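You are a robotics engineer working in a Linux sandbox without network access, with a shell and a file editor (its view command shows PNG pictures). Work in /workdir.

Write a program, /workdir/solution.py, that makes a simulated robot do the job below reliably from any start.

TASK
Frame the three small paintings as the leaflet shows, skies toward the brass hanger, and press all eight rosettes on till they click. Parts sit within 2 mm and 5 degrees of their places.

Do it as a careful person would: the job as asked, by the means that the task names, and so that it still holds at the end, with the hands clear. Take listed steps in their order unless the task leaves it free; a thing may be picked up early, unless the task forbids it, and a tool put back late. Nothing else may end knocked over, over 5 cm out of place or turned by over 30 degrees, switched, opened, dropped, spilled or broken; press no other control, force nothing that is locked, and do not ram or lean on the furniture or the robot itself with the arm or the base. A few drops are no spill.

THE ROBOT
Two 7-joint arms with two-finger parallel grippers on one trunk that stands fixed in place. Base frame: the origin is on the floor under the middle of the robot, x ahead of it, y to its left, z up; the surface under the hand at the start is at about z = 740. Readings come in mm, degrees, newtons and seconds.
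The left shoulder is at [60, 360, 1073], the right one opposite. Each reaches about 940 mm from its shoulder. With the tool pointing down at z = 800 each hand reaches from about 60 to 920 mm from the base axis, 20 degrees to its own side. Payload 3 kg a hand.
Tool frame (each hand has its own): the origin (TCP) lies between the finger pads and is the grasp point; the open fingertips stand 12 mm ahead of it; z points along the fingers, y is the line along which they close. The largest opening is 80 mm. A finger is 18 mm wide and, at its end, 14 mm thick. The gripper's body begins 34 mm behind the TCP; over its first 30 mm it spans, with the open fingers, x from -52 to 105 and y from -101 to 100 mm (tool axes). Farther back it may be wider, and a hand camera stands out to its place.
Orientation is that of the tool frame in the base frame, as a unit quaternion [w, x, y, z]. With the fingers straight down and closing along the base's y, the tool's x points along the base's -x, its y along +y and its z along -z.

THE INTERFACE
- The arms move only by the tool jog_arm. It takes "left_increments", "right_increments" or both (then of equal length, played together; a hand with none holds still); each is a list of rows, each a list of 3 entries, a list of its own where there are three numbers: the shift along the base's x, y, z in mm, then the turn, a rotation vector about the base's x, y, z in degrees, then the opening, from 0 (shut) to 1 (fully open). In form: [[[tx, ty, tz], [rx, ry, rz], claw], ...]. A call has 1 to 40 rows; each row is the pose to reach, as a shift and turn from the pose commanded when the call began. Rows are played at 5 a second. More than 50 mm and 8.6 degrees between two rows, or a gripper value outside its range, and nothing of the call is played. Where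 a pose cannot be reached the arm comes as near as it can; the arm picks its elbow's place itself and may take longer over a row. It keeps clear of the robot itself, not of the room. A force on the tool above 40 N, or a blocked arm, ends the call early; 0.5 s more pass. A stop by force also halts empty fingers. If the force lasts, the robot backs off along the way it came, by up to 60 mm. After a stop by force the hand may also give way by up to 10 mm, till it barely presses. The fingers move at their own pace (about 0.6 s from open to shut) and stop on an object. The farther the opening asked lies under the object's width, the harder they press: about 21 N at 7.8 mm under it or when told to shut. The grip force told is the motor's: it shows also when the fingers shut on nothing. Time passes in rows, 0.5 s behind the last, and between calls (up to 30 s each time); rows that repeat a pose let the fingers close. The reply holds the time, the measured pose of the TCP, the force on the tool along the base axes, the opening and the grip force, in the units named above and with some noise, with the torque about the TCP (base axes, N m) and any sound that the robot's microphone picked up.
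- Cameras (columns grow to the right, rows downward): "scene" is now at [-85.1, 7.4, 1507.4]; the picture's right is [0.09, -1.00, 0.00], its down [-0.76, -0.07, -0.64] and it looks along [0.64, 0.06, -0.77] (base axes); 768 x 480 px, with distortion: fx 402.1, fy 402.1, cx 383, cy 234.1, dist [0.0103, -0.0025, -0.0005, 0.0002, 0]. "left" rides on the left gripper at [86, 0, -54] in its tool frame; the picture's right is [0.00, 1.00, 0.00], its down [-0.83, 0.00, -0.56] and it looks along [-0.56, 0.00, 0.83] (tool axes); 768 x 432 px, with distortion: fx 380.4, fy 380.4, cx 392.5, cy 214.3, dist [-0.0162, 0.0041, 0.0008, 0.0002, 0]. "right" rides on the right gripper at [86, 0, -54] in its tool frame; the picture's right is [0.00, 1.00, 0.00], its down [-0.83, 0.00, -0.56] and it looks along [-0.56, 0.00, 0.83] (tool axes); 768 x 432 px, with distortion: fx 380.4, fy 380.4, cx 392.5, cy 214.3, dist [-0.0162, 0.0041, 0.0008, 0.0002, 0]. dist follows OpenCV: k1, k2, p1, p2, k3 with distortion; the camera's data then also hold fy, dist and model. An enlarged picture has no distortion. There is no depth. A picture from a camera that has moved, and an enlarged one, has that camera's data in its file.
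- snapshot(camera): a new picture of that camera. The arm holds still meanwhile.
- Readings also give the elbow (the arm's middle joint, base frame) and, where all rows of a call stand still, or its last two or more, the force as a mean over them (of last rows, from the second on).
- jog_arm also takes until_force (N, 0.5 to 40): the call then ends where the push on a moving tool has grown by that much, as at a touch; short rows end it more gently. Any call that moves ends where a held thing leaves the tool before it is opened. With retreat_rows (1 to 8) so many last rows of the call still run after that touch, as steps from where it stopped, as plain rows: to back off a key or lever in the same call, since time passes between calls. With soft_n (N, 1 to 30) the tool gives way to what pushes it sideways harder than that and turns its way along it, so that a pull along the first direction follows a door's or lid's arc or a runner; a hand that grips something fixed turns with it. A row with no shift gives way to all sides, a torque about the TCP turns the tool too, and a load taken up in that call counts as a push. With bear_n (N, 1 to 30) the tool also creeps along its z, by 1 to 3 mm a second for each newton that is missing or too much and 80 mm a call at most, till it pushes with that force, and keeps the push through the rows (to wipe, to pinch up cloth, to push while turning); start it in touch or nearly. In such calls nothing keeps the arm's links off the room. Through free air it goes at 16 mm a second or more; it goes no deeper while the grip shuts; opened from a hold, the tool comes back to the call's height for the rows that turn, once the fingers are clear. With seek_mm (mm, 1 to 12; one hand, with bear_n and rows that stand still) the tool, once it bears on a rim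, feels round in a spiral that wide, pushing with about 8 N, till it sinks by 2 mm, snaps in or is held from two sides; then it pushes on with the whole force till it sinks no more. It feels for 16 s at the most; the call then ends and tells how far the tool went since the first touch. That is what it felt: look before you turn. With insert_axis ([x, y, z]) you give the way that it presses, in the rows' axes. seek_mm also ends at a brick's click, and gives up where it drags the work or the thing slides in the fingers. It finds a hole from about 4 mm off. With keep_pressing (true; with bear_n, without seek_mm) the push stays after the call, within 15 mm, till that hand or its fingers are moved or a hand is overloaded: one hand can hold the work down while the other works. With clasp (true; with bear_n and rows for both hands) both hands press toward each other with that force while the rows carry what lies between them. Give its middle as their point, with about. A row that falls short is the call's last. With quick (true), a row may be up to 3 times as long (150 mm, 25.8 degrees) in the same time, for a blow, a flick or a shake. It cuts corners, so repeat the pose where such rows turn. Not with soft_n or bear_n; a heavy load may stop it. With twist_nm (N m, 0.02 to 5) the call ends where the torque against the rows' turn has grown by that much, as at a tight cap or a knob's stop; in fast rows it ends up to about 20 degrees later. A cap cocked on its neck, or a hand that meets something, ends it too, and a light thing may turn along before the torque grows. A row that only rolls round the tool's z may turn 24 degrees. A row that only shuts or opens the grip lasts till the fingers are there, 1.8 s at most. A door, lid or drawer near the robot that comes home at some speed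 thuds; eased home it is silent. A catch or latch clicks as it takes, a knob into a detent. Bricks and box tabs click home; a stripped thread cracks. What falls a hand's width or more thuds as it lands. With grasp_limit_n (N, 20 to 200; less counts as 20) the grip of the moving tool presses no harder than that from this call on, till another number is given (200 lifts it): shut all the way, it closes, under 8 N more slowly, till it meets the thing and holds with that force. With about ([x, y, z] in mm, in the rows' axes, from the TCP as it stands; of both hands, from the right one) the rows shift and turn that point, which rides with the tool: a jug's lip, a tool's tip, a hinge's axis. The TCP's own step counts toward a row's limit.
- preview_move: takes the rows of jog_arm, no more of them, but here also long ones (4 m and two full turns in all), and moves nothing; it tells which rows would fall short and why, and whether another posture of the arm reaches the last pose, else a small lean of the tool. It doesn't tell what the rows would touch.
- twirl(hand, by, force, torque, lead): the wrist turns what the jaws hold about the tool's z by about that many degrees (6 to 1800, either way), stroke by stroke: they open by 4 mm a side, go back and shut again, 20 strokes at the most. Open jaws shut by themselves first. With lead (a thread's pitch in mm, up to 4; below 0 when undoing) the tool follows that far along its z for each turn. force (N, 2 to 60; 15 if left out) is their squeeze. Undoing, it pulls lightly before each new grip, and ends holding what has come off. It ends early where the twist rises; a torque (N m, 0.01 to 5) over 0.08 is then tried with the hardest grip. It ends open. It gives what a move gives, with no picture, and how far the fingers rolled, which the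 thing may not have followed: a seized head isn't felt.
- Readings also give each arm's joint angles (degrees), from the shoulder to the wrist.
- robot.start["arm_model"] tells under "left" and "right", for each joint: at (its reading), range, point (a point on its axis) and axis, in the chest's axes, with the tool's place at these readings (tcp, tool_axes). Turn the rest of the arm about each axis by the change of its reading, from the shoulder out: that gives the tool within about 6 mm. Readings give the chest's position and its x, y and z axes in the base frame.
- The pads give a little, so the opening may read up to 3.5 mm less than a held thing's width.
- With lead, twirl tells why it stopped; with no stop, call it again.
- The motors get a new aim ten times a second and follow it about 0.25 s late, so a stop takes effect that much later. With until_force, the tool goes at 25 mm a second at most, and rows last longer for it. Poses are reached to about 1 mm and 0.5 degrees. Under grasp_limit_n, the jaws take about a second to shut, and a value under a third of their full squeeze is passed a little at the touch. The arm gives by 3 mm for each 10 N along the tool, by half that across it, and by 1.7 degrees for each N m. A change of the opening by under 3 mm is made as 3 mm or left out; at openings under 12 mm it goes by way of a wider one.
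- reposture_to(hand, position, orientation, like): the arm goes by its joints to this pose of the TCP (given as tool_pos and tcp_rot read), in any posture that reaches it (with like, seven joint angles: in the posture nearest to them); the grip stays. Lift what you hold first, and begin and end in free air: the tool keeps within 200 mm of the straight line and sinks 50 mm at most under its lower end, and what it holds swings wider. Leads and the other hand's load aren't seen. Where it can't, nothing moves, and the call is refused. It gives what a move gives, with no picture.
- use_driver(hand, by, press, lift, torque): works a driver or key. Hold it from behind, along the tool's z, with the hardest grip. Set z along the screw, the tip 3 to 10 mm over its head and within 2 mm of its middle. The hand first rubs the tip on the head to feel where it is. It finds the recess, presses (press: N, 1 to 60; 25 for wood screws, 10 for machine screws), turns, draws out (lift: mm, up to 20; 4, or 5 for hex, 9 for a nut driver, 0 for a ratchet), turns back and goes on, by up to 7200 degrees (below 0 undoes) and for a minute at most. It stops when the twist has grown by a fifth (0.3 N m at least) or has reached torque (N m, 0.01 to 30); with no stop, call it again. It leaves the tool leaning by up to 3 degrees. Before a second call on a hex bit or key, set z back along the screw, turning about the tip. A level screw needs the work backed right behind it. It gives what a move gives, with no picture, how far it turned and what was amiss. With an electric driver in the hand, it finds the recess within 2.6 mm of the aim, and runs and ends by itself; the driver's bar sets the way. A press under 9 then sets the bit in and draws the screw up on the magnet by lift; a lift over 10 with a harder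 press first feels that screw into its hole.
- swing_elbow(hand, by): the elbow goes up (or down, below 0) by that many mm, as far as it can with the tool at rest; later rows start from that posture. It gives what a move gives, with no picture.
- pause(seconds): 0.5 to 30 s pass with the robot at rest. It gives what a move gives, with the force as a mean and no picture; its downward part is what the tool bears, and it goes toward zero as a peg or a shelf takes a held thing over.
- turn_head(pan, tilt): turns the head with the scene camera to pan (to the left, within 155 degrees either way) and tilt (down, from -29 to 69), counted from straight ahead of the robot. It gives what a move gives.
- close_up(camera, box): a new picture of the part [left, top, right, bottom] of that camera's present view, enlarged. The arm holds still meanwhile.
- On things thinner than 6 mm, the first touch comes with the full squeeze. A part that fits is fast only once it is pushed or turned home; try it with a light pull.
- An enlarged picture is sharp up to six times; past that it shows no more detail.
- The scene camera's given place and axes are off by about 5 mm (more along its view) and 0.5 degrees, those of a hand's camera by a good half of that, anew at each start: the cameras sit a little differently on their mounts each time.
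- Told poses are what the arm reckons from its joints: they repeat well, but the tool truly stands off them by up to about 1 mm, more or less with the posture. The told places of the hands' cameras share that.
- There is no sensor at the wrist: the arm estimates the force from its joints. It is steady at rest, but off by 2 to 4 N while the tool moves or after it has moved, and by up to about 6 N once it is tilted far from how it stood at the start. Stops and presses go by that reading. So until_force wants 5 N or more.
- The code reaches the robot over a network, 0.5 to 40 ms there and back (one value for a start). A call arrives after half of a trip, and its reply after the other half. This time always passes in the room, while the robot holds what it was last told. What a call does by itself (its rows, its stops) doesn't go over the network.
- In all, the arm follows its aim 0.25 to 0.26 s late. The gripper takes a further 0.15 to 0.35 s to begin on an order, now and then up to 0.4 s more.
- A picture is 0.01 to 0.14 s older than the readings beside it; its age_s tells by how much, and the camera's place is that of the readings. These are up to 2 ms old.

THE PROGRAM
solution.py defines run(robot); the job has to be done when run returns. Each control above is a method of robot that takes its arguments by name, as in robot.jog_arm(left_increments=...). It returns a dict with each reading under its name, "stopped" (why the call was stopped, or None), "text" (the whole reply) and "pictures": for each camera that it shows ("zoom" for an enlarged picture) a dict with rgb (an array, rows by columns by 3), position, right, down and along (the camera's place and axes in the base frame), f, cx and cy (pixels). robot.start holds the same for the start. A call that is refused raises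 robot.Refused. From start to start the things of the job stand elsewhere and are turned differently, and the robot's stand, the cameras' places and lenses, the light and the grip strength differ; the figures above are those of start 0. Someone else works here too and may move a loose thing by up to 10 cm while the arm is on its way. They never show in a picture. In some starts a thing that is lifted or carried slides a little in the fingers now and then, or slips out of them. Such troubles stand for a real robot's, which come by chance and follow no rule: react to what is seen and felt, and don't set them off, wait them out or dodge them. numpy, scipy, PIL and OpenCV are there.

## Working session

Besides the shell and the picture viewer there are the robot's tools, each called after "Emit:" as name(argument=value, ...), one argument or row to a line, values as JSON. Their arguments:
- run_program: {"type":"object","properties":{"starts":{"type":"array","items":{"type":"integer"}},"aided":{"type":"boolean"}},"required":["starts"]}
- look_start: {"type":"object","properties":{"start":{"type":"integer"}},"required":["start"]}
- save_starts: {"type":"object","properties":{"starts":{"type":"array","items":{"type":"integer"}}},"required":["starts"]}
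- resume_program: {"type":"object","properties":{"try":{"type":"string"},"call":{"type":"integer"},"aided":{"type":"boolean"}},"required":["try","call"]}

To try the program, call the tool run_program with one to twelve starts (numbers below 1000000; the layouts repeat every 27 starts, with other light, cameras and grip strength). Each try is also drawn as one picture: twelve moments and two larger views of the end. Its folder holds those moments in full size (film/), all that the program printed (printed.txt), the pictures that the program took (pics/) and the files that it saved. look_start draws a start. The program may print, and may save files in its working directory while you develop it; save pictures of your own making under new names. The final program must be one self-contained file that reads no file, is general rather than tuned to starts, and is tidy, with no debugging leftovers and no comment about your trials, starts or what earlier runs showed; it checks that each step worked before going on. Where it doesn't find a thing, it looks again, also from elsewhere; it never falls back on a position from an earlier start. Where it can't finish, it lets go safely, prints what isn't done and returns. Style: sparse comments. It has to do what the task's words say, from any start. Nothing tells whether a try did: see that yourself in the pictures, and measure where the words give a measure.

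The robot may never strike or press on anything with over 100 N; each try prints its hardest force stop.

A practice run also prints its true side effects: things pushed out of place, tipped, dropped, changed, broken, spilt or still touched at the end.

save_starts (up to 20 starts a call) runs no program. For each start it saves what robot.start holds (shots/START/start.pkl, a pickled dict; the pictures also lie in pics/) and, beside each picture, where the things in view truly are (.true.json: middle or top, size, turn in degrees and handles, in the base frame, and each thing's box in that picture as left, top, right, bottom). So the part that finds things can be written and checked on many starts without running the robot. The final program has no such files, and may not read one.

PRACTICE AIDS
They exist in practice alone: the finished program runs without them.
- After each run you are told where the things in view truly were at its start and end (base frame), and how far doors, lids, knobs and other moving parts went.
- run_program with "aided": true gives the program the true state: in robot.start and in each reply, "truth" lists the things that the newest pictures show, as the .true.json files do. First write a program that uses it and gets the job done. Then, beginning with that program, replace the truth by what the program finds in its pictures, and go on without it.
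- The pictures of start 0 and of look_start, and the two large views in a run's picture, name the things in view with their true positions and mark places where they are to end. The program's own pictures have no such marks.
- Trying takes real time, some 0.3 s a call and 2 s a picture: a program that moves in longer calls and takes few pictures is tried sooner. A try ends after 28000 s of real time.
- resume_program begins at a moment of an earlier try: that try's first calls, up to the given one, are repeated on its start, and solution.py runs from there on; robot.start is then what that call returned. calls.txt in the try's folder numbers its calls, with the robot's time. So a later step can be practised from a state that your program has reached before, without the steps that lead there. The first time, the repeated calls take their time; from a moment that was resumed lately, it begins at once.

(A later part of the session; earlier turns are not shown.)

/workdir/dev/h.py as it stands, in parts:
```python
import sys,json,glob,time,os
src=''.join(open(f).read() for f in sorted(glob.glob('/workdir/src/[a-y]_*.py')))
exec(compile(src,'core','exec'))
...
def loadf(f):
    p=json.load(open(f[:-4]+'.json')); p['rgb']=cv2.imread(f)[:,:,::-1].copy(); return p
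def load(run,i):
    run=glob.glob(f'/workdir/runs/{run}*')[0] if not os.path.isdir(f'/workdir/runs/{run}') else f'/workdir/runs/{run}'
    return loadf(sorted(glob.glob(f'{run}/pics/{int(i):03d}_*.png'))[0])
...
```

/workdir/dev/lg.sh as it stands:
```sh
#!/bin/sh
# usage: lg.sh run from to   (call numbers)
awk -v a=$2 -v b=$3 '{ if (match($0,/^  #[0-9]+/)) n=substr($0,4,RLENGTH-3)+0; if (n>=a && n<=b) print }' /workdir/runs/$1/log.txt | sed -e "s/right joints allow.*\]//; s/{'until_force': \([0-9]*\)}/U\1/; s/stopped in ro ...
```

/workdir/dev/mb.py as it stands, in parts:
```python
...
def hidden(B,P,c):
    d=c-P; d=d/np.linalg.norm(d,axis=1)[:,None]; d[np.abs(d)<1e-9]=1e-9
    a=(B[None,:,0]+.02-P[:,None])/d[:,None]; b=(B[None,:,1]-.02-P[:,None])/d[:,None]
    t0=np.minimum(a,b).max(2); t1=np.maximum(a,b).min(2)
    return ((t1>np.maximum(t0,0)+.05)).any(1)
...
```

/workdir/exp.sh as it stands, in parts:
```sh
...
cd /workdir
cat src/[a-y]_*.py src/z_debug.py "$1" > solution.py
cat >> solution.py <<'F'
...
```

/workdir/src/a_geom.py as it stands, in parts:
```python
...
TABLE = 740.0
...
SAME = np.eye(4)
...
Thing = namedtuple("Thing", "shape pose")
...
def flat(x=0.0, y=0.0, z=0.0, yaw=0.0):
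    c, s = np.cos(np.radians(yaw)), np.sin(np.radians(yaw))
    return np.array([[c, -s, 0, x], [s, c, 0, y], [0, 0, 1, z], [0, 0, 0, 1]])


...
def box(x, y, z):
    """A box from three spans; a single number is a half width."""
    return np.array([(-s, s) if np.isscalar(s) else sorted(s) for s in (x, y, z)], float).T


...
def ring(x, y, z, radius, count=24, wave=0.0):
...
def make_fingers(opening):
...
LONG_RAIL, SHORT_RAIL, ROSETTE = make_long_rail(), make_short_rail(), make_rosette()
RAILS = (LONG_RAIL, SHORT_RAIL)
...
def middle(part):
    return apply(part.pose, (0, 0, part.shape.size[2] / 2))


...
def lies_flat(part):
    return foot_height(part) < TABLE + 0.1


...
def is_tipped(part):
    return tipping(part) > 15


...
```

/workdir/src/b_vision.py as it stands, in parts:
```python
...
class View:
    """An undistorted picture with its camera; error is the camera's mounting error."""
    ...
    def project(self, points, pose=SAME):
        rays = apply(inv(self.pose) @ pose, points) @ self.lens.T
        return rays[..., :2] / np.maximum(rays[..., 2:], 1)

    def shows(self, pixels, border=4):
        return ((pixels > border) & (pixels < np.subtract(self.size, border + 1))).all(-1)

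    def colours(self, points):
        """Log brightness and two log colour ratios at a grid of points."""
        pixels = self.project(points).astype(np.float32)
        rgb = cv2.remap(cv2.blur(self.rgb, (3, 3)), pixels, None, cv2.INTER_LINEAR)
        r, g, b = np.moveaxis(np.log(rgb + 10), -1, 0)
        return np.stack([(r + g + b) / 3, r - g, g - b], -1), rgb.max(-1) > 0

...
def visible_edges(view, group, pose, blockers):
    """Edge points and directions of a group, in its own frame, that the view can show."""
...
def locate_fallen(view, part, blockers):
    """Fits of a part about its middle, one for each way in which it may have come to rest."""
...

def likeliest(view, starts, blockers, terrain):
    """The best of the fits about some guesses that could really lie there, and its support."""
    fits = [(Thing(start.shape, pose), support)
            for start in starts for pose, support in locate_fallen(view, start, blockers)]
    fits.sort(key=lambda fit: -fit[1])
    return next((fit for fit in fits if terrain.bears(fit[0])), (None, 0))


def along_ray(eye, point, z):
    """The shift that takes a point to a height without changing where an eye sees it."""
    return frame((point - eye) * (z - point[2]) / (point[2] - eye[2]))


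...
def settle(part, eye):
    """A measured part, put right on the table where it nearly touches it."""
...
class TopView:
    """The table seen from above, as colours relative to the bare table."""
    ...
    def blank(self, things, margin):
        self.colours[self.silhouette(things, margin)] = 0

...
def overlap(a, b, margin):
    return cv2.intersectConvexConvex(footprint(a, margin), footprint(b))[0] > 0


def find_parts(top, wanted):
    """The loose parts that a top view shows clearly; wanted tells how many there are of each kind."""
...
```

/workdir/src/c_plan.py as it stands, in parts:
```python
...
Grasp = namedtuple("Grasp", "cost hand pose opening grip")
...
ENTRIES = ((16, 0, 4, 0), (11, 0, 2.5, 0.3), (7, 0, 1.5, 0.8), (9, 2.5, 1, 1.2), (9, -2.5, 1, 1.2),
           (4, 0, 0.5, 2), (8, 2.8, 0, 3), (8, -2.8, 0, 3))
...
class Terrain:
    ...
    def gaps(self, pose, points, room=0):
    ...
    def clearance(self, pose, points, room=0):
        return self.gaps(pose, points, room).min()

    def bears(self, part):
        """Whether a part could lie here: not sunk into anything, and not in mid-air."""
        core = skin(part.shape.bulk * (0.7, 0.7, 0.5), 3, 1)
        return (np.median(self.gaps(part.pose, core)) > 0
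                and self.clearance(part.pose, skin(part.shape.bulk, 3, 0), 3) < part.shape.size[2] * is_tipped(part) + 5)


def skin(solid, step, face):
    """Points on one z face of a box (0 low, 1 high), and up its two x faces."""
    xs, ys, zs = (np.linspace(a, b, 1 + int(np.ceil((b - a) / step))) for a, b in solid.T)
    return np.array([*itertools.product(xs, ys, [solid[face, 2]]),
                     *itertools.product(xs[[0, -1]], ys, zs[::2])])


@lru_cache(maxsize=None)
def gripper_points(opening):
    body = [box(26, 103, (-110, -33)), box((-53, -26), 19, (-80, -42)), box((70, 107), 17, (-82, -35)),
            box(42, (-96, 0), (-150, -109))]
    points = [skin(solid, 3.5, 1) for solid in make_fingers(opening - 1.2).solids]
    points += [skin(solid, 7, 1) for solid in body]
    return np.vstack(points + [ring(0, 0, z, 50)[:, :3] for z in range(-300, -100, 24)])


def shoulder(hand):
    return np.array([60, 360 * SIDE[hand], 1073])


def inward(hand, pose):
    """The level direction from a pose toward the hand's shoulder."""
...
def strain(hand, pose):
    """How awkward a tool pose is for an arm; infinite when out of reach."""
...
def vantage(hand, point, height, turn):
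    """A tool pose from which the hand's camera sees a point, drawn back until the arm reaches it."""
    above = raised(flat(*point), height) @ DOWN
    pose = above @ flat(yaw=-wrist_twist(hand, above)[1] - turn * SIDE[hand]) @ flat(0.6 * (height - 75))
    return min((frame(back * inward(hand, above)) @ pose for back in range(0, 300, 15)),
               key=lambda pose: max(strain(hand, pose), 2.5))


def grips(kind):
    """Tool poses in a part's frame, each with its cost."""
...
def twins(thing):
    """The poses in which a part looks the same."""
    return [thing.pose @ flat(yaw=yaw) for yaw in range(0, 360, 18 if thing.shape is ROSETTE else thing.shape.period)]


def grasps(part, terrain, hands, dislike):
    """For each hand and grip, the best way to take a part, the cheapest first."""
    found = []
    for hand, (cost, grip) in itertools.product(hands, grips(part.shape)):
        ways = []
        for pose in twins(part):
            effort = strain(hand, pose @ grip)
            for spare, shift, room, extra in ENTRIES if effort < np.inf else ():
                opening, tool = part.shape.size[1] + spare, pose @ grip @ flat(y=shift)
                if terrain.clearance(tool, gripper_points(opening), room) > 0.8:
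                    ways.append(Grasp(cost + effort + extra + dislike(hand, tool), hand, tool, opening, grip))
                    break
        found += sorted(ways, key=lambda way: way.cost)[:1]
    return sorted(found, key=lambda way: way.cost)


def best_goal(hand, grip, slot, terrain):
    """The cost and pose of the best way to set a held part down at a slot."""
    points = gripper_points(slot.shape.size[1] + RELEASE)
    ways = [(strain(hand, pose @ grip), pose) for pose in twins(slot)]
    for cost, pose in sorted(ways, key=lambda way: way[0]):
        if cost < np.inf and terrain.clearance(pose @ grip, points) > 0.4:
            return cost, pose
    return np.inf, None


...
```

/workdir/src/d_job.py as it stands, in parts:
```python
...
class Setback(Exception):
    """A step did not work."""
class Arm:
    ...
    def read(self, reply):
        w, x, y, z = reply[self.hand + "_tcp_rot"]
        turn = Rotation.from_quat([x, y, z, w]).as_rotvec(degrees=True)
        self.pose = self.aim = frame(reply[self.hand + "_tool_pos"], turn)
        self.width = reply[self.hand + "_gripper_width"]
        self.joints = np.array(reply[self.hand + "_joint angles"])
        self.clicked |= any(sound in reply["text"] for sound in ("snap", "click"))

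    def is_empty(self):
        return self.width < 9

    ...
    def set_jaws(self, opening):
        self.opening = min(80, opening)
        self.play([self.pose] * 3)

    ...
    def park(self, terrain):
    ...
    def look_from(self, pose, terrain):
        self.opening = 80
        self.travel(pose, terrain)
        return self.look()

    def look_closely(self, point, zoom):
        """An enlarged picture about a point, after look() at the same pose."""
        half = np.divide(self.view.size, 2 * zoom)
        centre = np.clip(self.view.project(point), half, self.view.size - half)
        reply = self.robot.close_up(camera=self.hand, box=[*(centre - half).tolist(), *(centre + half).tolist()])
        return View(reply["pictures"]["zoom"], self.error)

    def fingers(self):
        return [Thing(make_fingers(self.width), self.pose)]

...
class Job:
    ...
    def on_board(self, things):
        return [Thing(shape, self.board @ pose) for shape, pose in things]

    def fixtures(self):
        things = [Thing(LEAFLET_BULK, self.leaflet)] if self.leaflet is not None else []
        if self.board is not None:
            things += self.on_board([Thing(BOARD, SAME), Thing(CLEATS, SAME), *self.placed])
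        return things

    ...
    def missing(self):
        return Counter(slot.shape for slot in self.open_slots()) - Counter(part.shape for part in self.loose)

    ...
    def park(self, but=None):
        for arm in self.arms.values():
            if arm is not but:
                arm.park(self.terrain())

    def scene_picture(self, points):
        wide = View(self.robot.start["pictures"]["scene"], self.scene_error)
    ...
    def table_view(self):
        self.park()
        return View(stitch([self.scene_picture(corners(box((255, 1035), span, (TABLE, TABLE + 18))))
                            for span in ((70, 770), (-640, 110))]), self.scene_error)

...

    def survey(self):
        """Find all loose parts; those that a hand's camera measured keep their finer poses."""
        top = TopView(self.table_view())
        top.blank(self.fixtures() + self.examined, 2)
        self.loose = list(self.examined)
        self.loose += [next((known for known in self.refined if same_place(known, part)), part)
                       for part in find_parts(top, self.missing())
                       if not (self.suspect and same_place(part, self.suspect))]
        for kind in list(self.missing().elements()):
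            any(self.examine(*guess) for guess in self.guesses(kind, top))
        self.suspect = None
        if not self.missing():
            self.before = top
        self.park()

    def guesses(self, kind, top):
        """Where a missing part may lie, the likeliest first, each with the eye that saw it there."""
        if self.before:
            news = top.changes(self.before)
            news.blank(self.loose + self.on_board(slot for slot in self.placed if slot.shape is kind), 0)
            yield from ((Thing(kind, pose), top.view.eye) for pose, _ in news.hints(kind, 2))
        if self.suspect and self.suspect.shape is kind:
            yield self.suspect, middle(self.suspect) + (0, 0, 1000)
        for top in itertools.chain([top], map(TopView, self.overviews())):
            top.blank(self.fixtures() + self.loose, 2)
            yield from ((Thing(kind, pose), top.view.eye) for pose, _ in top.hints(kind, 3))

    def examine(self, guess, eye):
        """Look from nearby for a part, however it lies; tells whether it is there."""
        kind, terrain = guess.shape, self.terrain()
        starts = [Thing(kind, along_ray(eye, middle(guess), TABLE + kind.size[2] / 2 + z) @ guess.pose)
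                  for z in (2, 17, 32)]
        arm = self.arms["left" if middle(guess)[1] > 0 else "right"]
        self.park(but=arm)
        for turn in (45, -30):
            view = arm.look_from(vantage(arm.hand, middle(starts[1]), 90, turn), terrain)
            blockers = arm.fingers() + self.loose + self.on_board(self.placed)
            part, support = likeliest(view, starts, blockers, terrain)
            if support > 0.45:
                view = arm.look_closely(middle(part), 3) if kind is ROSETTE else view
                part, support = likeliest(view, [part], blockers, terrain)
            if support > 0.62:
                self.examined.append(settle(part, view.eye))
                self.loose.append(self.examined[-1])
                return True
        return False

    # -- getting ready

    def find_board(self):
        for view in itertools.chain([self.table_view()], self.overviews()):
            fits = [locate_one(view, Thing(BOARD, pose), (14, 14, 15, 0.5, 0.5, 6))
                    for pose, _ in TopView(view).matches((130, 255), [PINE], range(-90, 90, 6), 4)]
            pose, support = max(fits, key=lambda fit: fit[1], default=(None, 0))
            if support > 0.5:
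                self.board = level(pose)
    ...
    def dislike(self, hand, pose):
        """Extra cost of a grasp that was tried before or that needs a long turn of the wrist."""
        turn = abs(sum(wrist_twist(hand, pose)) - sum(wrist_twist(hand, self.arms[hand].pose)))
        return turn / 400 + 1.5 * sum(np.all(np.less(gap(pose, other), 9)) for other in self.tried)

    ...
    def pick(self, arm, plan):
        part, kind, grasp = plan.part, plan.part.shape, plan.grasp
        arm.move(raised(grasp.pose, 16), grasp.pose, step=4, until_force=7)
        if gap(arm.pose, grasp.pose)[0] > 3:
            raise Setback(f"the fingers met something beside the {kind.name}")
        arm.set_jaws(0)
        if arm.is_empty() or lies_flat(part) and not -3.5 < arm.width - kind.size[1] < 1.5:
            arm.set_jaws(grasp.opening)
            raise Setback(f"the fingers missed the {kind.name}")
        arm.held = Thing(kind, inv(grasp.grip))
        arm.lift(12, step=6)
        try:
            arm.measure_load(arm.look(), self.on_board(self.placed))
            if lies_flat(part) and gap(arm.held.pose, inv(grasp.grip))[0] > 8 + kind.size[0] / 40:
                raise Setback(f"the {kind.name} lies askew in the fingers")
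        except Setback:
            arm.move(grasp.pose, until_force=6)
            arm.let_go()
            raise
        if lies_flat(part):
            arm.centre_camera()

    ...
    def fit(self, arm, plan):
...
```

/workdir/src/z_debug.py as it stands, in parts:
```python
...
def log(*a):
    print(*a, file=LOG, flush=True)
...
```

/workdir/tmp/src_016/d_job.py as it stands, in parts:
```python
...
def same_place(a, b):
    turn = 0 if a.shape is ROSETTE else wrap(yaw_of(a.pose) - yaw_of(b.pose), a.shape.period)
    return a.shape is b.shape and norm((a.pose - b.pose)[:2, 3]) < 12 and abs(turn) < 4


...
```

View /workdir/tmp/b.png

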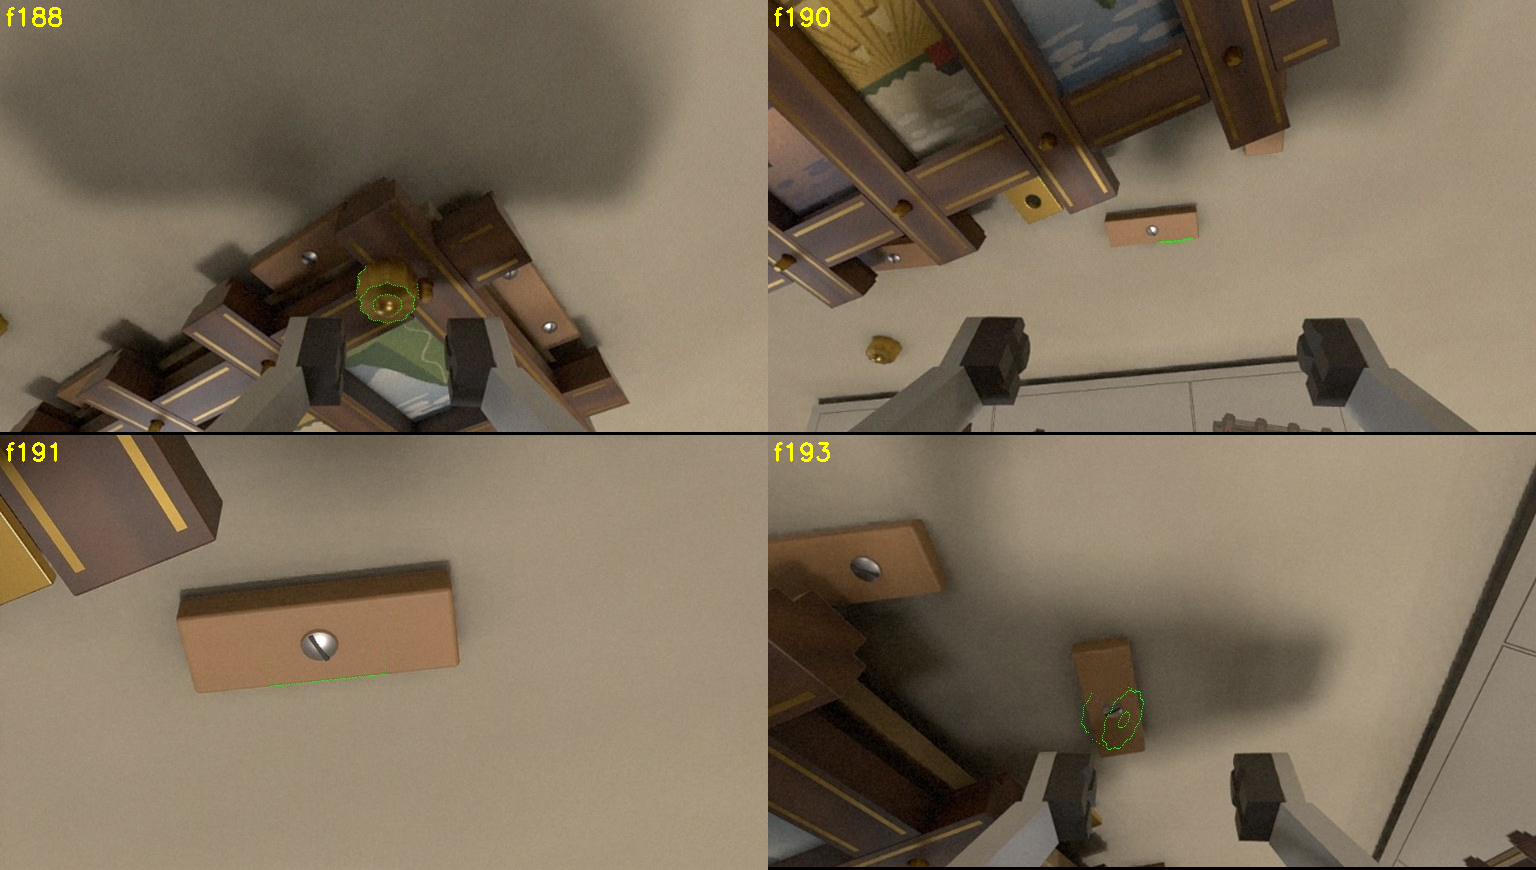

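View /workdir/tmp/a.png

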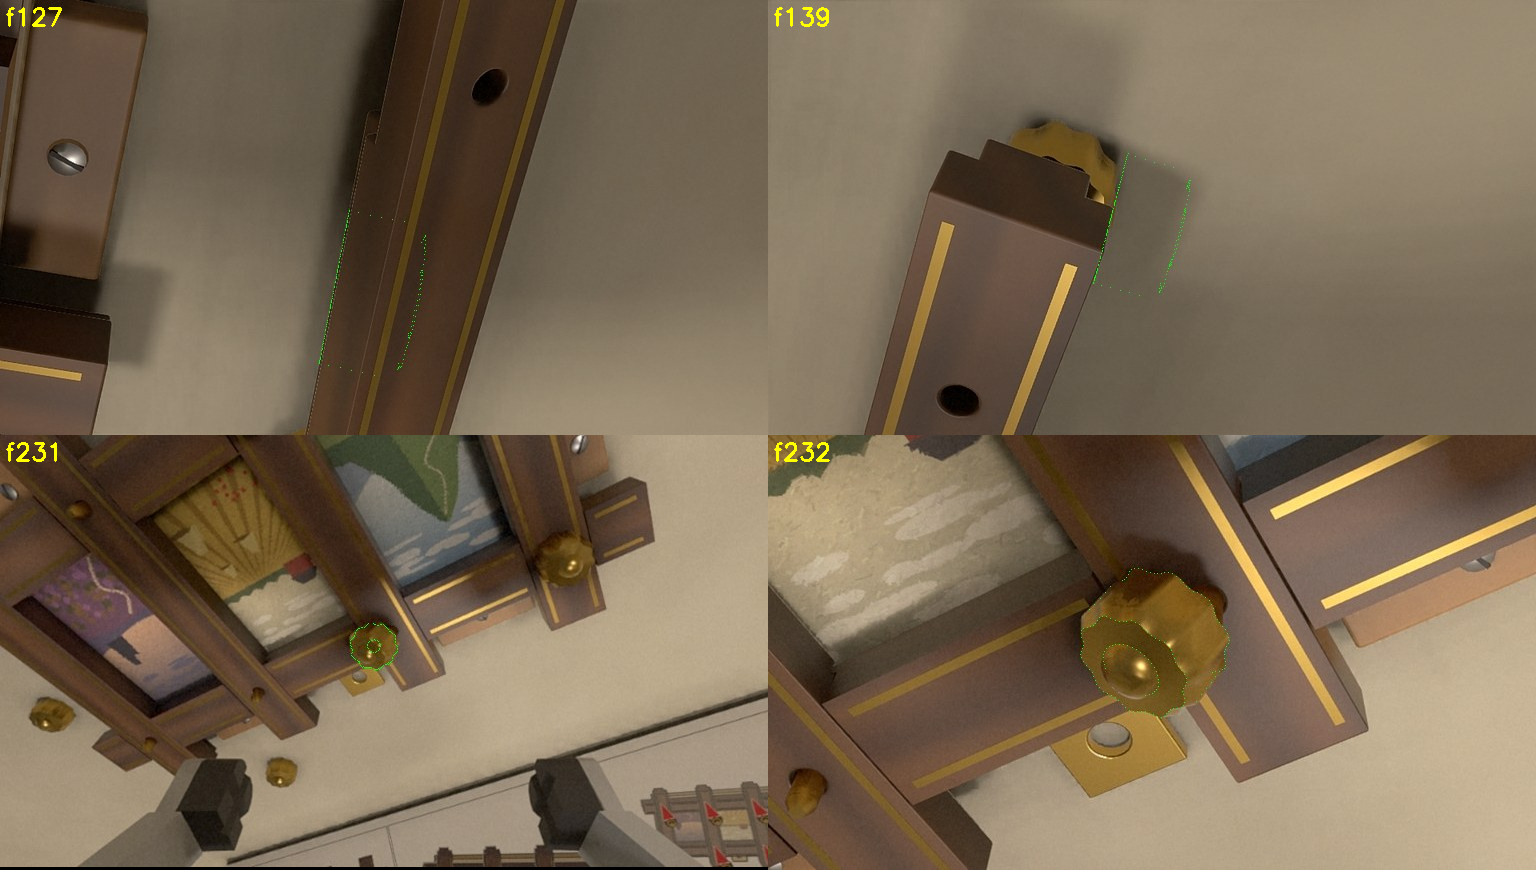

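```bash
cd /workdir && sh dev/lg.sh 018_start7 104 113 200; python3 - <<'E'
import sys; sys.path.insert(0,'/workdir/dev')
from h import *
import pickle
# brass colour relative to picture median in hand views
def fits(run):
    f=open(f'/workdir/runs/{run}/fits.pkl','rb')
    while True:
        try: yield pickle.load(f)
        except EOFError: return
for run in ['016_start0','016_start3','016_start4','016_start5','016_start6','016_start8','016_start13','016_start22','018_start1','018_start7']:
    o=[];w=[]
    for d in fits(run):
        if d['name'] in('rosette','short rail') and d['spread'][0]==13 and len(o if d['name']=='rosette' else w)<5:
            v=View(load(run,d['call'])); v.pose=d['cam']
            c=d['out'][:3,3]+(0,0,7 if d['out'][2,3]<745 else 0)
            g=np.stack(np.meshgrid(np.arange(-4,5,2),np.arange(-4,5,2),[0]),-1)[:,:,0]
            col=np.median(v.colours(c+g)[0],axis=(0,1))
            r,gg,b=np.moveaxis(np.log(v.rgb+10),-1,0)
            (o if d['name']=='rosette' else w).append(col[2]-np.median(gg-b))
    print(run,np.array(o),np.array(w))
E
```

```text
 #104 jog_ l n26 [ 152.5 -473.33 -174.2 ] -> [503.6, 176.4, 826.0] w 79.6 F [-0.8, 1.3, 1.2] t 201.2 
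 fit46 inspect long rail q 0.00 d [ 0. 0. 0. 0. 0. -0.] at [544.57 409.18 740. 99.61] truth [543.0, 407.0, 749.0] yaw 100.0 tilt 2 z [740.0, 759.0]
 fit47 inspect moor painting q 0.96 d [ 2.09 -0.6 -0.2 0. 0.05 -0.49] at [502.66 174.26 739.8 -88.84] truth [503.0, 175.0, 745.0] yaw -178.0 tilt 0 z [740.0, 749.0]
 #106 jog_ l n5 [ -0.95 -1.98 -49.8 ] -> [502.4, 174.6, 776.1] w 73.7 F [0.8, 0.6, 1.0] t 203.2 
 #107 jog_ l n2 [ 0.25 -0.18 0.1 ] U8 -> [502.4, 174.7, 776.2] w 73.7 F [1.1, 0.4, 1.1] t 204.2 
 fit48 approach moor painting q 0.95 d [ 0.69 0.12 0.01 0.01 0.11 -0.06] at [502.79 173.74 740.01 -88.89] truth [503.0, 175.0, 745.0] yaw -178.0 tilt 0 z [740.0, 749.0]
approach FIT moor painting at [502.65 174.42 744.5 -88.84] tip 0 foot 0.0 -> [ 0. -75.] cost 0.0 left tool [502.79 173.72 756.2 -88.84] open 74 grip [ 0. 16.2 0. ] (9.9s)
 #109 jog_ l n7 [ 0.13 -0.7 -20. ] U7 -> [502.6, 173.1, 757.0] w 73.7 F [0.6, 0.9, 1.6] t 206.2 
 #110 jog_ l n3 [-0.19 -0.62 0.8 ] -> [502.6, 173.1, 757.0] w 56.6 F [0.7, 0.9, 1.5] t 207.8 
 #111 jog_ l n3 [ 0. 0. 12.] -> [502.7, 173.0, 769.6] w 46.7 F [1.1, 0.6, -0.2] t 208.9 stopped in row 3 (left hand): the held thing left the tool; the commanded pose is now the measured one
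SETBACK the left arm did not get there: stopped in row 3 (left hand): the held thing left the tool; the commanded pose is now the measured one
 #112 jog_ l n3 [ 2.3 2. -1.4] -> [504.7, 175.2, 768.3] w 0.0 F [0.2, 0.2, 0.3] t 210.2 
SETBACK the moor painting slipped out of the fingers
 #113 jog_ l n5 [ 0. 0. 91.7] -> [504.7, 175.1, 860.0] w 0.0 F [-0.6, 0.3, -0.7] t 211.7 Traceback (most recent call last):
  File "<stdin>", line 14, in <module>
  File "/workdir/dev/h.py", line 9, in load
    return loadf(sorted(glob.glob(f'{run}/pics/{int(i):03d}_*.png'))[0])
                 ~~~~~~~~~~~~~~~~~~~~~~~~~~~~~~~~~~~~~~~~~~~~~~~~~~~^^^
IndexError: list index out of range
```

```bash
cd /workdir && ls runs/016_start0/pics | wc -l; ls runs/016_start0/pics | tail -4; ls runs/018_start1/pics | tail -3; tail -2 runs/016_start0/calls.txt | cut -c1-200; python3 - <<'E'
import sys; sys.path.insert(0,'/workdir/dev')
from h import *
import pickle
def fits(run):
    f=open(f'/workdir/runs/{run}/fits.pkl','rb')
    while True:
        try: yield pickle.load(f)
        except EOFError: return
for run in ['016_start0','016_start3','016_start4','016_start5','016_start6','016_start8','016_start13','016_start22','018_start1','018_start7']:
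    o=[];w=[]
    for d in fits(run):
        if d['name'] in('rosette','short rail') and d['spread'][0]==13 and len(o if d['name']=='rosette' else w)<5:
            try: v=View(load(run,d['call']))
            except IndexError: continue
            v.pose=d['cam']
            c=d['out'][:3,3]+(0,0,7 if d['out'][2,3]<745 else 0)
            if not v.shows(v.project(c),20): continue
            g=np.stack(np.meshgrid(np.arange(-4,5,2),np.arange(-4,5,2),[0]),-1)[:,:,0]
            col=np.median(v.colours(c+g)[0],axis=(0,1))
            r,gg,b=np.moveaxis(np.log(v.rgb+10),-1,0)
            (o if d['name']=='rosette' else w).append(col[2]-np.median(gg-b))
    print(run,np.array(o),np.array(w))
E
```

```text
414
641_zoom.json
641_zoom.png
646_right.json
646_right.png
996_right.png
997_zoom.json
997_zoom.png
599 900.4 s jog_arm
600 901.7 s reposture_to
016_start0 [-0.01  0.14] [-0.    0.15  0.12  0.2  -0.01]
016_start3 [0.12 0.04 0.22] [-0.29]
016_start4 [] [0.09 0.13]
016_start5 [-0.    0.17  0.21  0.2   0.3 ] [ 0.07 -0.  ]
016_start6 [0.11] [0.08]
016_start8 [0.03 0.17 0.06] [ 0.02 -0.07]
016_start13 [-0.01 -0.02 -0.01 -0.2 ] [0.14 0.12]
016_start22 [0.19 0.02 0.05 0.11] [ 0.09 -0.02 -0.03]
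018_start1 [ 0.09 -0.01  0.78] [-0.08  0.17 -0.15 -0.12 -0.01]
018_start7 [] [-0.]
```

```bash
cd /workdir && ls runs/016_start0/pics | grep png | head -14 | tr '\n' ' '; head -24 runs/016_start0/calls.txt | tr '\n' ';'; cat >> dev/h.py <<'E'
import pickle
def fits(run):
    f=open(f'/workdir/runs/{run}/fits.pkl','rb')
    while True:
        try: yield pickle.load(f)
        except EOFError: return
_J={}
def pic_of(run,d):
    if run not in _J: _J[run]=[(f,json.load(open(f))) for f in sorted(glob.glob(f'/workdir/runs/{run}/pics/*.json'))]
    c=[(abs(int(os.path.basename(f).split('_')[0])-d['call']*1.06),f) for f,j in _J[run] if 'position' in j and norm(np.array(j['position'])-d['told'][:3,3])<0.02 and abs(j['f']-d['lens'][0,0])<0.1]
    v=View(loadf(min(c)[1][:-5]+'.png')); v.pose=d['cam']; return v
E
python3 - <<'E'
import sys; sys.path.insert(0,'/workdir/dev')
from h import *
for run in ['016_start0','016_start3','016_start4','016_start5','016_start6','016_start8','016_start13','016_start22','018_start1','018_start7']:
    o=[];w=[]
    for d in fits(run):
        if d['name'] in('rosette','short rail') and d['spread'][0]==13 and len(o if d['name']=='rosette' else w)<6:
            try: v=pic_of(run,d)
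            except ValueError: continue
            c=d['out'][:3,3]+(0,0,7 if d['out'][2,3]<745 else 0)
            if not v.shows(v.project(c),20): continue
            g=np.stack(np.meshgrid(np.arange(-4,5,2),np.arange(-4,5,2),[0]),-1)[:,:,0]
            col=np.median(v.colours(c+g)[0],axis=(0,1))
            r,gg,b=np.moveaxis(np.log(v.rgb+10),-1,0)
            (o if d['name']=='rosette' else w).append(col[2]-np.median(gg-b))
    print(run,np.array(o),np.array(w))
E
```

```text
000_left.png 000_right.png 000_scene.png 007_zoom.png 008_zoom.png 009_zoom.png 013_left.png 016_left.png 018_left.png 027_right.png 030_right.png 032_right.png 038_zoom.png 039_zoom.png 1 1.0 s jog_arm;2 6.5 s jog_arm;3 7.5 s jog_arm;4 12.5 s jog_arm;5 12.5 s close_up;6 12.6 s close_up;7 13.3 s close_up;8 19.4 s jog_arm;9 21.7 s jog_arm;10 21.7 s snapshot;11 25.4 s jog_arm;12 25.4 s snapshot;13 29.1 s jog_arm;14 29.1 s snapshot;15 30.2 s jog_arm;16 36.0 s jog_arm;17 38.3 s jog_arm;18 40.0 s reposture_to;19 45.8 s jog_arm;20 48.1 s jog_arm;21 48.1 s snapshot;22 51.8 s jog_arm;23 51.8 s snapshot;24 55.5 s jog_arm;016_start0 [0.57 0.62 0.63 0.63 0.5  0.6 ] [-0.08  0.04  0.03 -0.04  0.15  0.07]
016_start3 [0.64 0.65 0.55 0.58 0.62 0.64] [ 0.    0.15 -0.04  0.1   0.12 -0.02]
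016_start4 [] [ 0.12 -0.07  0.14  0.13  0.14  0.13]
016_start5 [0.6  0.58 0.6  0.6  0.62 0.62] [-0.08 -0.06  0.2  -0.01 -0.06  0.08]
016_start6 [0.61 0.63 0.6  0.74 0.63 0.63] [-0.13  0.02  0.19  0.06  0.11  0.09]
016_start8 [0.61 0.59 0.67 0.63 0.66 0.59] [-0.01  0.04 -0.02 -0.03 -0.1  -0.12]
016_start13 [0.62 0.64 0.77 0.8  0.62 0.61] [-0.04 -0.09 -0.05  0.02  0.15  0.15]
016_start22 [0.52 0.61 0.61 0.62 0.73 0.62] [0.06 0.04 0.16 0.04 0.09 0.09]
018_start1 [0.61 0.6  0.66 0.71 0.63 0.08] [-0.01 -0.02  0.18  0.21 -0.02 -0.03]
018_start7 [0.8  0.72 0.78 0.73 0.67 0.69] [-0.16 -0.07  0.08  0.06 -0.02  0.04]
```

```bash
cd /workdir && python3 - <<'E'
def sub(p, old, new, n=1):
    s=open(p).read(); assert s.count(old)>=1, (p, old); open(p,'w').write(s.replace(old,new) if n==0 else s.replace(old,new,n))
def between(p,a,b,new):
    s=open(p).read(); i=s.index(a); j=s.index(b,i); open(p,'w').write(s[:i]+new+s[j:])
B,C,D='src/b_vision.py','src/c_plan.py','src/d_job.py'
between(B,'def likeliest(','def along_ray(','''def likeliest(view, starts, blockers, plausible):
    """The best plausible fit about some guesses and its support, which counts less where much is hidden."""
    best = None, 0.0
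    for start in starts:
        for pose, support in locate_fallen(view, start, blockers):
            part = Thing(start.shape, pose)
            if support > best[1] and plausible(part):
                shown, whole = (len(visible_edges(view, [part], SAME, them)[0]) for them in (blockers, ()))
                best = max(best, (part, support * np.sqrt(shown / max(whole, 1))), key=lambda fit: fit[1])
    return best


def is_brass(view, point):
    spots = np.stack(np.broadcast_arrays(np.arange(-6, 7, 2)[:, None], np.arange(-6, 7, 2), 0), -1)
    _, green, blue = np.log(view.rgb[::8, ::8] + 10).T
    return np.median(view.colours(point + spots)[0][..., 2]) > np.median(green - blue) + 0.3


''')
between(C,'    def bears(self','def skin(','''    def bears(self, part):
        """Whether a part could lie here: not sunk into anything, and not in mid-air."""
        core = skin(part.shape.bulk * (0.7, 0.7, 0.5), 3, 1)
        rim = np.vstack([part.shape.hull, part.shape.edges[:, :3]])
        return np.median(self.gaps(part.pose, core)) > 0 and self.clearance(part.pose, rim, 3) < 6


''')
between(C,'def grasps(part','def best_goal(','''def grasps(part, terrain, hands, dislike):
    """For each hand and grip, the best way to take a part and nothing else, the cheapest first."""
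    found, width = [], part.shape.size[1]
    for hand, (cost, grip) in itertools.product(hands, grips(part.shape)):
        ways = []
        for pose in twins(part):
            effort = strain(hand, pose @ grip)
            if effort == np.inf or terrain.clearance(pose @ grip, gripper_points(width - 1), 0.5) < 0.8:
                continue
            for spare, shift, room, extra in ENTRIES:
                tool = pose @ grip @ flat(y=shift)
                if terrain.clearance(tool, gripper_points(width + spare), room) > 0.8:
                    ways.append(Grasp(cost + effort + extra + dislike(hand, tool), hand, tool, width + spare, grip))
                    break
        found += sorted(ways, key=lambda way: way.cost)[:1]
    return sorted(found, key=lambda way: way.cost)


''')
between(D,'    def survey(self','    def guesses(','''    def survey(self):
        """Find all loose parts; those that a hand's camera measured keep their finer poses."""
        top = TopView(self.table_view())
        top.blank(self.fixtures() + self.examined, 2)
        earlier, self.loose = self.loose, list(self.examined)
        self.loose += [next((known for known in self.refined if same_place(known, part)), part)
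                       for part in find_parts(top, self.missing())
                       if not (self.suspect and same_place(part, self.suspect))]
        for kind in sorted(self.missing().elements(), key=lambda kind: -kind.size[0]):
            buried = [part for part in earlier if part.shape is kind and self.is_buried(part)]
            self.loose += buried[:1]
            if not buried:
                any(self.examine(*guess) for guess in self.guesses(kind, top))
        self.suspect = None
        if not self.missing():
            self.before = top
        self.park()

    def is_buried(self, part):
        """Whether a fallen part may hide one that was seen before."""
        return (not any(same_place(part, other) for other in self.loose)
                and any(overlap(part, other, 8) for other in self.loose if not lies_flat(other)))

''')
between(D,'    def examine(self','    # -- getting ready','''    def examine(self, guess, eye):
        """Look from nearby for a part, however it lies; tells whether it is there."""
        def plausible(part):
            return terrain.bears(part) and (kind is not ROSETTE or is_brass(arm.view, middle(part)))

        kind, terrain = guess.shape, self.terrain()
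        starts = [Thing(kind, along_ray(eye, middle(guess), TABLE + kind.size[2] / 2 + z) @ guess.pose)
                  for z in (2, 17, 32)]
        arm = self.arms["left" if middle(guess)[1] > 0 else "right"]
        self.park(but=arm)
        for turn in (45, -30):
            view = arm.look_from(vantage(arm.hand, middle(starts[1]), 90, turn), terrain)
            blockers = arm.fingers() + self.loose + self.on_board(self.placed)
            part, support = likeliest(view, starts, blockers, plausible)
            if support > 0.45:
                view = arm.look_closely(middle(part), 3) if kind is ROSETTE else view
                part, support = likeliest(view, [part], blockers, plausible)
            if support > 0.62:
                self.examined.append(settle(part, view.eye))
                self.loose.append(self.examined[-1])
                return True
        return False

''')
sub(D,'''        if arm.is_empty() or lies_flat(part) and not -3.5 < arm.width - kind.size[1] < 1.5:
            arm.set_jaws(grasp.opening)
            raise Setback(f"the fingers missed the {kind.name}")
''','''        play = 7 if kind in RAILS and is_tipped(part) else 0
        if not -3.5 - play - 7 * is_tipped(part) < arm.width - kind.size[1] < 1.5 + play:
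            arm.set_jaws(grasp.opening)
            raise Setback(f"the fingers did not close on the {kind.name} alone")
''')
sub(D,'''        play = 7 if kind in RAILS and is_tipped(part) else 0
        if not -3.5 - play - 7 * is_tipped(part) < arm.width - kind.size[1] < 1.5 + play:
''','''        under, over = (10, 6 if kind in RAILS else 1.5) if is_tipped(part) else (3.5, 1.5)
        if not -under < arm.width - kind.size[1] < over:
''')
sub(D,'''        for arm in self.arms.values():
            if arm.held and arm.is_empty():
''','''        for arm in self.arms.values():
            if arm.held:
                arm.read(self.robot.pause(seconds=1))
            if arm.held and arm.is_empty():
''')
sub('src/z_debug.py','def likeliest(view, starts, blockers, terrain):','def likeliest(view, starts, blockers, terrain):')
E
./build.sh; cd dev && (python3 u7.py $(seq 0 13) > ../tmp/u7c.txt 2>&1 & python3 u7.py $(seq 14 26) > ../tmp/u7d.txt 2>&1; wait; cd ..; diff <(cat tmp/u7a.txt tmp/u7b.txt | sed 's/ [0-9]*s$//') <(cat tmp/u7c.txt tmp/u7d.txt| sed 's/ [0-9]*s$//'))
```

```text
1738 solution.py
9c9
< 8 Hro10 Fr Mr S>l R>rp18t7 Ll Ll Sl Sl Sl Sl Rl Rr Rr Rr Rr Rrp10 R>rp25t8 Rr
---
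> 8 Hro10 Fr Mr S>l R>rp18t7 Ll Ll Sl Sl Sl Sl Rl Rr Rr Rr Rr Rrp10 DRAGr49[-89. -13.] Rr
16c16
< 15 Fr Hl M>rp10o10t9 Ml Ll Ll Sl Slo12 Slp10o24 S>lp10o55t9 Sl Rl Rr Rr Rr Rr Rl Rlp10
---
> 15 Fr Hl M>rp18o10 Ml Ll Ll Sl Slo12 Slp10o24 S>lp10o55t9 Sl Rl Rr Rr Rr Rr Rl Rlp10
```

```bash
cd /workdir && cat > dev/ed.py <<'E'
A,B,C,D,Z=['/workdir/src/'+n for n in('a_geom.py','b_vision.py','c_plan.py','d_job.py','z_debug.py')]
def sub(p, old, new):
    s=open(p).read(); assert s.count(old)==1, (s.count(old), p, old); open(p,'w').write(s.replace(old,new))
def between(p,a,b,new):
    s=open(p).read(); i=s.index(a); j=s.index(b,i); open(p,'w').write(s[:i]+new+s[j:])
E
python3 - <<'E'
import sys; sys.path.insert(0,'dev')
from ed import *
between(C,'@lru_cache(maxsize=None)\ndef gripper_points','def shoulder','''@lru_cache(maxsize=None)
def finger_points(opening):
    return np.vstack([skin(solid, 3.5, 1) for solid in make_fingers(opening - 1.2).solids])


@lru_cache(maxsize=None)
def gripper_points(opening):
    body = [box(26, 103, (-110, -33)), box((-53, -26), 19, (-80, -42)), box((70, 107), 17, (-82, -35)),
            box(42, (-96, 0), (-150, -109))]
    wrist = [ring(0, 0, z, 50)[:, :3] for z in range(-300, -100, 24)]
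    return np.vstack([finger_points(opening), *(skin(solid, 7, 1) for solid in body), *wrist])


''')
sub(C,"terrain.clearance(pose @ grip, gripper_points(width - 1), 0.5) < 0.8","terrain.clearance(pose @ grip, finger_points(width - 1), 0.5) < 0.8")
E
cd dev; python3 u7.py 8 15; cd ..; ./exp.sh exp/e21.py
```

```text
8 Hro10 Fr Mr S>l R>rp18t7 Ll Ll Sl Sl Sl Sl Rl Rr Rr Rr Rr Rrp10 DRAGr49[-89. -13.] Rr 14s
15 Fr Hl M>rp10o10t9 Ml Ll Ll Sl Slo12 Slp10o24 S>lp10o55t9 Sl Rl Rr Rr Rr Rr Rl Rlp10 15s
```

Emit:
run_program(
  starts=[7,9,2],
  aided=true,
)

```text
start 7: the program ran to its end; ended at 2962 s after 1524 calls; force stops 0; side effects: none; picture: runs/019_start7/film.png
truly, at the start (base frame, mm): small hill painting middle [389.0, -65.0, 744.0], turned -109.0 degrees; small field painting middle [495.0, -188.0, 744.0], turned -158.0 degrees; small moor painting middle [488.0, 158.0, 744.0], turned -124.0 degrees; long frame rail middle [543.0, 407.0, 749.0], turned 100.0 degrees; long frame rail middle [613.0, 510.0, 749.0], turned -90.0 degrees; short frame rail middle [737.0, 358.0, 749.0], turned 2.0 degrees; short frame rail middle [804.0, 448.0, 749.0], turned 1.0 degrees; short frame rail middle [726.0, 524.0, 749.0], turned -21.0 degrees; short frame rail middle [798.0, 632.0, 749.0], turned -174.0 degrees; brass rosette middle [624.0, -44.0, 747.0], turned 110.0 degrees; brass rosette middle [615.0, -132.0, 747.0], turned 36.0 degrees; brass rosette middle [815.0, 49.0, 747.0], turned 117.0 degrees; brass rosette middle [652.0, -198.0, 747.0], turned 124.0 degrees; brass rosette middle [559.0, 38.0, 747.0], turned 114.0 degrees; brass rosette middle [836.0, -133.0, 747.0], turned -177.0 degrees; brass rosette middle [602.0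, 16.0, 747.0], turned -143.0 degrees
truly, at the end (base frame, mm): small hill painting middle [659.0, 254.0, 750.0], turned -90.0 degrees; small field painting middle [660.0, 179.0, 750.0], turned -90.0 degrees; small moor painting middle [659.0, 104.0, 750.0], turned -90.0 degrees; long frame rail middle [709.0, 180.0, 758.0], turned 90.0 degrees; long frame rail middle [610.0, 180.0, 758.0], turned -90.0 degrees; short frame rail middle [659.0, 217.0, 758.0], turned 0.0 degrees; short frame rail middle [660.0, 67.0, 758.0], turned 0.0 degrees; short frame rail middle [659.0, 142.0, 758.0], turned 0.0 degrees; short frame rail middle [660.0, 292.0, 758.0], turned -180.0 degrees; brass rosette middle [710.0, 292.0, 774.0], turned 116.0 degrees; brass rosette middle [610.0, 217.0, 774.0], turned -13.0 degrees; brass rosette middle [710.0, 142.0, 774.0], turned 162.0 degrees; brass rosette middle [610.0, 67.0, 774.0], turned 142.0 degrees; brass rosette middle [610.0, 292.0, 774.0], turned 126.0 degrees; brass rosette middle [710.0, 217.0, 774.0], turned -161.0 degrees; brass rosette middle [677.0, 249.0, 762.0], turned -63.0 degrees
72 the moor painting slipped out of the fingers
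190 the long rail slipped out of the fingers
304 the short rail slipped out of the fingers
405 the short rail slipped out of the fingers
476 the short rail slipped out of the fingers
523 the rosette slipped out of the fingers
594 the rosette slipped out of the fingers
841 the rosette slipped out of the fingers
1046 the rosette slipped out of the fingers
1066 the rosette does not lie as it seemed to
1249 there is no rosette within reach
1270 there is no rosette within reach
1290 there is no rosette within reach
1315 there is no rosette within reach
1335 there is no rosette within reach
1356 there is no rosette within reach
1376 there is no rosette within reach
1397 there is no rosette within reach
1417 there is no rosette within reach
1438 there is no rosette within reach
1458 there is no rosette within reach
1479 there is no rosette within reach
1504 there is no rosette within reach
1524 there is no rosette within reach
Not done: 1 x rosette not fitted

start 9: the program ran to its end; ended at 1641 s after 971 calls; force stops 0; side effects: none; picture: runs/019_start9/film.png
truly, at the start (base frame, mm): small hill painting middle [388.0, -341.0, 744.0], turned -98.0 degrees; small field painting middle [853.0, -362.0, 744.0], turned -167.0 degrees; small moor painting middle [656.0, -484.0, 744.0], turned 88.0 degrees; long frame rail middle [356.0, 116.0, 749.0], turned 66.0 degrees; long frame rail middle [501.0, 75.0, 749.0], turned -76.0 degrees; short frame rail middle [674.0, 184.0, 749.0], turned -176.0 degrees; short frame rail middle [700.0, 369.0, 749.0], turned -32.0 degrees; short frame rail middle [674.0, 272.0, 749.0], turned 174.0 degrees; short frame rail middle [838.0, 182.0, 749.0], turned 84.0 degrees; brass rosette middle [615.0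, -196.0, 747.0], turned -97.0 degrees; brass rosette middle [483.0, -163.0, 747.0], turned 173.0 degrees; brass rosette middle [527.0, -227.0, 747.0], turned 88.0 degrees; brass rosette middle [789.0, -279.0, 747.0], turned -163.0 degrees; brass rosette middle [788.0, 52.0, 747.0], turned 44.0 degrees; brass rosette middle [588.0, -249.0, 747.0], turned -177.0 degrees; brass rosette middle [583.0, -366.0, 747.0], turned -95.0 degrees
truly, at the end (base frame, mm): small hill painting middle [660.0, 56.0, 750.0], turned -90.0 degrees; small field painting middle [660.0, -20.0, 750.0], turned -90.0 degrees; small moor painting middle [659.0, -95.0, 750.0], turned -90.0 degrees; long frame rail middle [609.0, -20.0, 758.0], turned 90.0 degrees; long frame rail middle [709.0, -20.0, 758.0], turned -90.0 degrees; short frame rail middle [660.0, -132.0, 758.0], turned 0.0 degrees; short frame rail middle [659.0, 93.0, 758.0], turned 0.0 degrees; short frame rail middle [660.0, -57.0, 758.0], turned -180.0 degrees; short frame rail middle [660.0, 18.0, 758.0], turned 0.0 degrees; brass rosette middle [710.0, -132.0, 774.0], turned -129.0 degrees; brass rosette middle [609.0, 18.0, 774.0], turned -161.0 degrees; brass rosette middle [710.0, -57.0, 774.0], turned 90.0 degrees; brass rosette middle [709.0, 18.0, 774.0], turned -160.0 degrees; brass rosette middle [610.0, -57.0, 774.0], turned -129.0 degrees; brass rosette middle [709.0, 93.0, 774.0], turned -114.0 degrees; brass rosette middle [609.0, 93.0, 774.0], turned -129.0 degrees
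74 the moor painting slipped out of the fingers
202 the short rail does not lie as it seemed to
248 the short rail slipped out of the fingers
318 the short rail slipped out of the fingers
364 the short rail slipped out of the fingers
373 the short rail does not lie as it seemed to
492 the rosette slipped out of the fingers
580 the rosette slipped out of the fingers
633 the rosette slipped out of the fingers
716 the rosette slipped out of the fingers
777 the right arm did not get there: None
901 the rosette slipped out of the fingers
The frame is assembled.

start 2: the program ran to its end; ended at 2490 s after 1335 calls; force stops 0; side effects: none; picture: runs/019_start2/film.png
truly, at the start (base frame, mm): small hill painting middle [877.0, -354.0, 744.0], turned -84.0 degrees; small field painting middle [495.0, -392.0, 744.0], turned -40.0 degrees; small moor painting middle [447.0, -125.0, 744.0], turned 126.0 degrees; long frame rail middle [496.0, 350.0, 749.0], turned -172.0 degrees; long frame rail middle [494.0, 114.0, 749.0], turned -104.0 degrees; short frame rail middle [663.0, 187.0, 749.0], turned -1.0 degrees; short frame rail middle [726.0, 235.0, 749.0], turned 3.0 degrees; short frame rail middle [749.0, 380.0, 749.0], turned -77.0 degrees; short frame rail middle [864.0, 437.0, 749.0], turned 134.0 degrees; brass rosette middle [334.0, -170.0, 747.0], turned -95.0 degrees; brass rosette middle [670.0, -201.0, 747.0], turned -151.0 degrees; brass rosette middle [816.0, -29.0, 747.0], turned -156.0 degrees; brass rosette middle [640.0, -442.0, 747.0], turned 105.0 degrees; brass rosette middle [624.0, -184.0, 747.0], turned -125.0 degrees; brass rosette middle [796.0, -481.0, 747.0], turned 133.0 degrees; brass rosette middle [588.0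, -225.0, 747.0], turned 1.0 degrees
truly, at the end (base frame, mm): small hill painting middle [659.0, 54.0, 750.0], turned -90.0 degrees; small field painting middle [660.0, -21.0, 750.0], turned -90.0 degrees; small moor painting middle [659.0, -96.0, 750.0], turned -90.0 degrees; long frame rail middle [609.0, -21.0, 758.0], turned 90.0 degrees; long frame rail middle [709.0, -21.0, 758.0], turned -90.0 degrees; short frame rail middle [660.0, 92.0, 758.0], turned 0.0 degrees; short frame rail middle [659.0, 17.0, 758.0], turned 0.0 degrees; short frame rail middle [659.0, -58.0, 758.0], turned 0.0 degrees; short frame rail middle [659.0, -133.0, 758.0], turned 0.0 degrees; brass rosette middle [610.0, 17.0, 774.0], turned -127.0 degrees; brass rosette middle [610.0, -58.0, 774.0], turned 159.0 degrees; brass rosette middle [610.0, -133.0, 774.0], turned 8.0 degrees; brass rosette middle [609.0, 92.0, 774.0], turned 146.0 degrees; brass rosette middle [709.0, 92.0, 774.0], turned -162.0 degrees; brass rosette middle [659.0, -157.0, 754.0], turned 114.0 degrees; brass rosette middle [710.0, -58.0, 774.0], turned -123.0 degrees
49 the field painting slipped out of the fingers
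150 the moor painting slipped out of the fingers
224 the hill painting slipped out of the fingers
295 the long rail slipped out of the fingers
365 the long rail slipped out of the fingers
523 the short rail slipped out of the fingers
595 the rosette slipped out of the fingers
615 the fingers met something beside the rosette
634 the fingers met something beside the rosette
653 the fingers met something beside the rosette
780 the rosette slipped out of the fingers
846 the rosette is not where it was
864 the rosette is not where it was
883 the rosette is not where it was
945 the rosette slipped out of the fingers
1155 there is no rosette within reach
1171 there is no rosette within reach
1185 there is no rosette within reach
1201 there is no rosette within reach
1215 there is no rosette within reach
1231 there is no rosette within reach
1245 there is no rosette within reach
1261 there is no rosette within reach
1275 there is no rosette within reach
1291 there is no rosette within reach
1305 there is no rosette within reach
1321 there is no rosette within reach
1335 there is no rosette within reach
Not done: 1 x rosette not fitted
```

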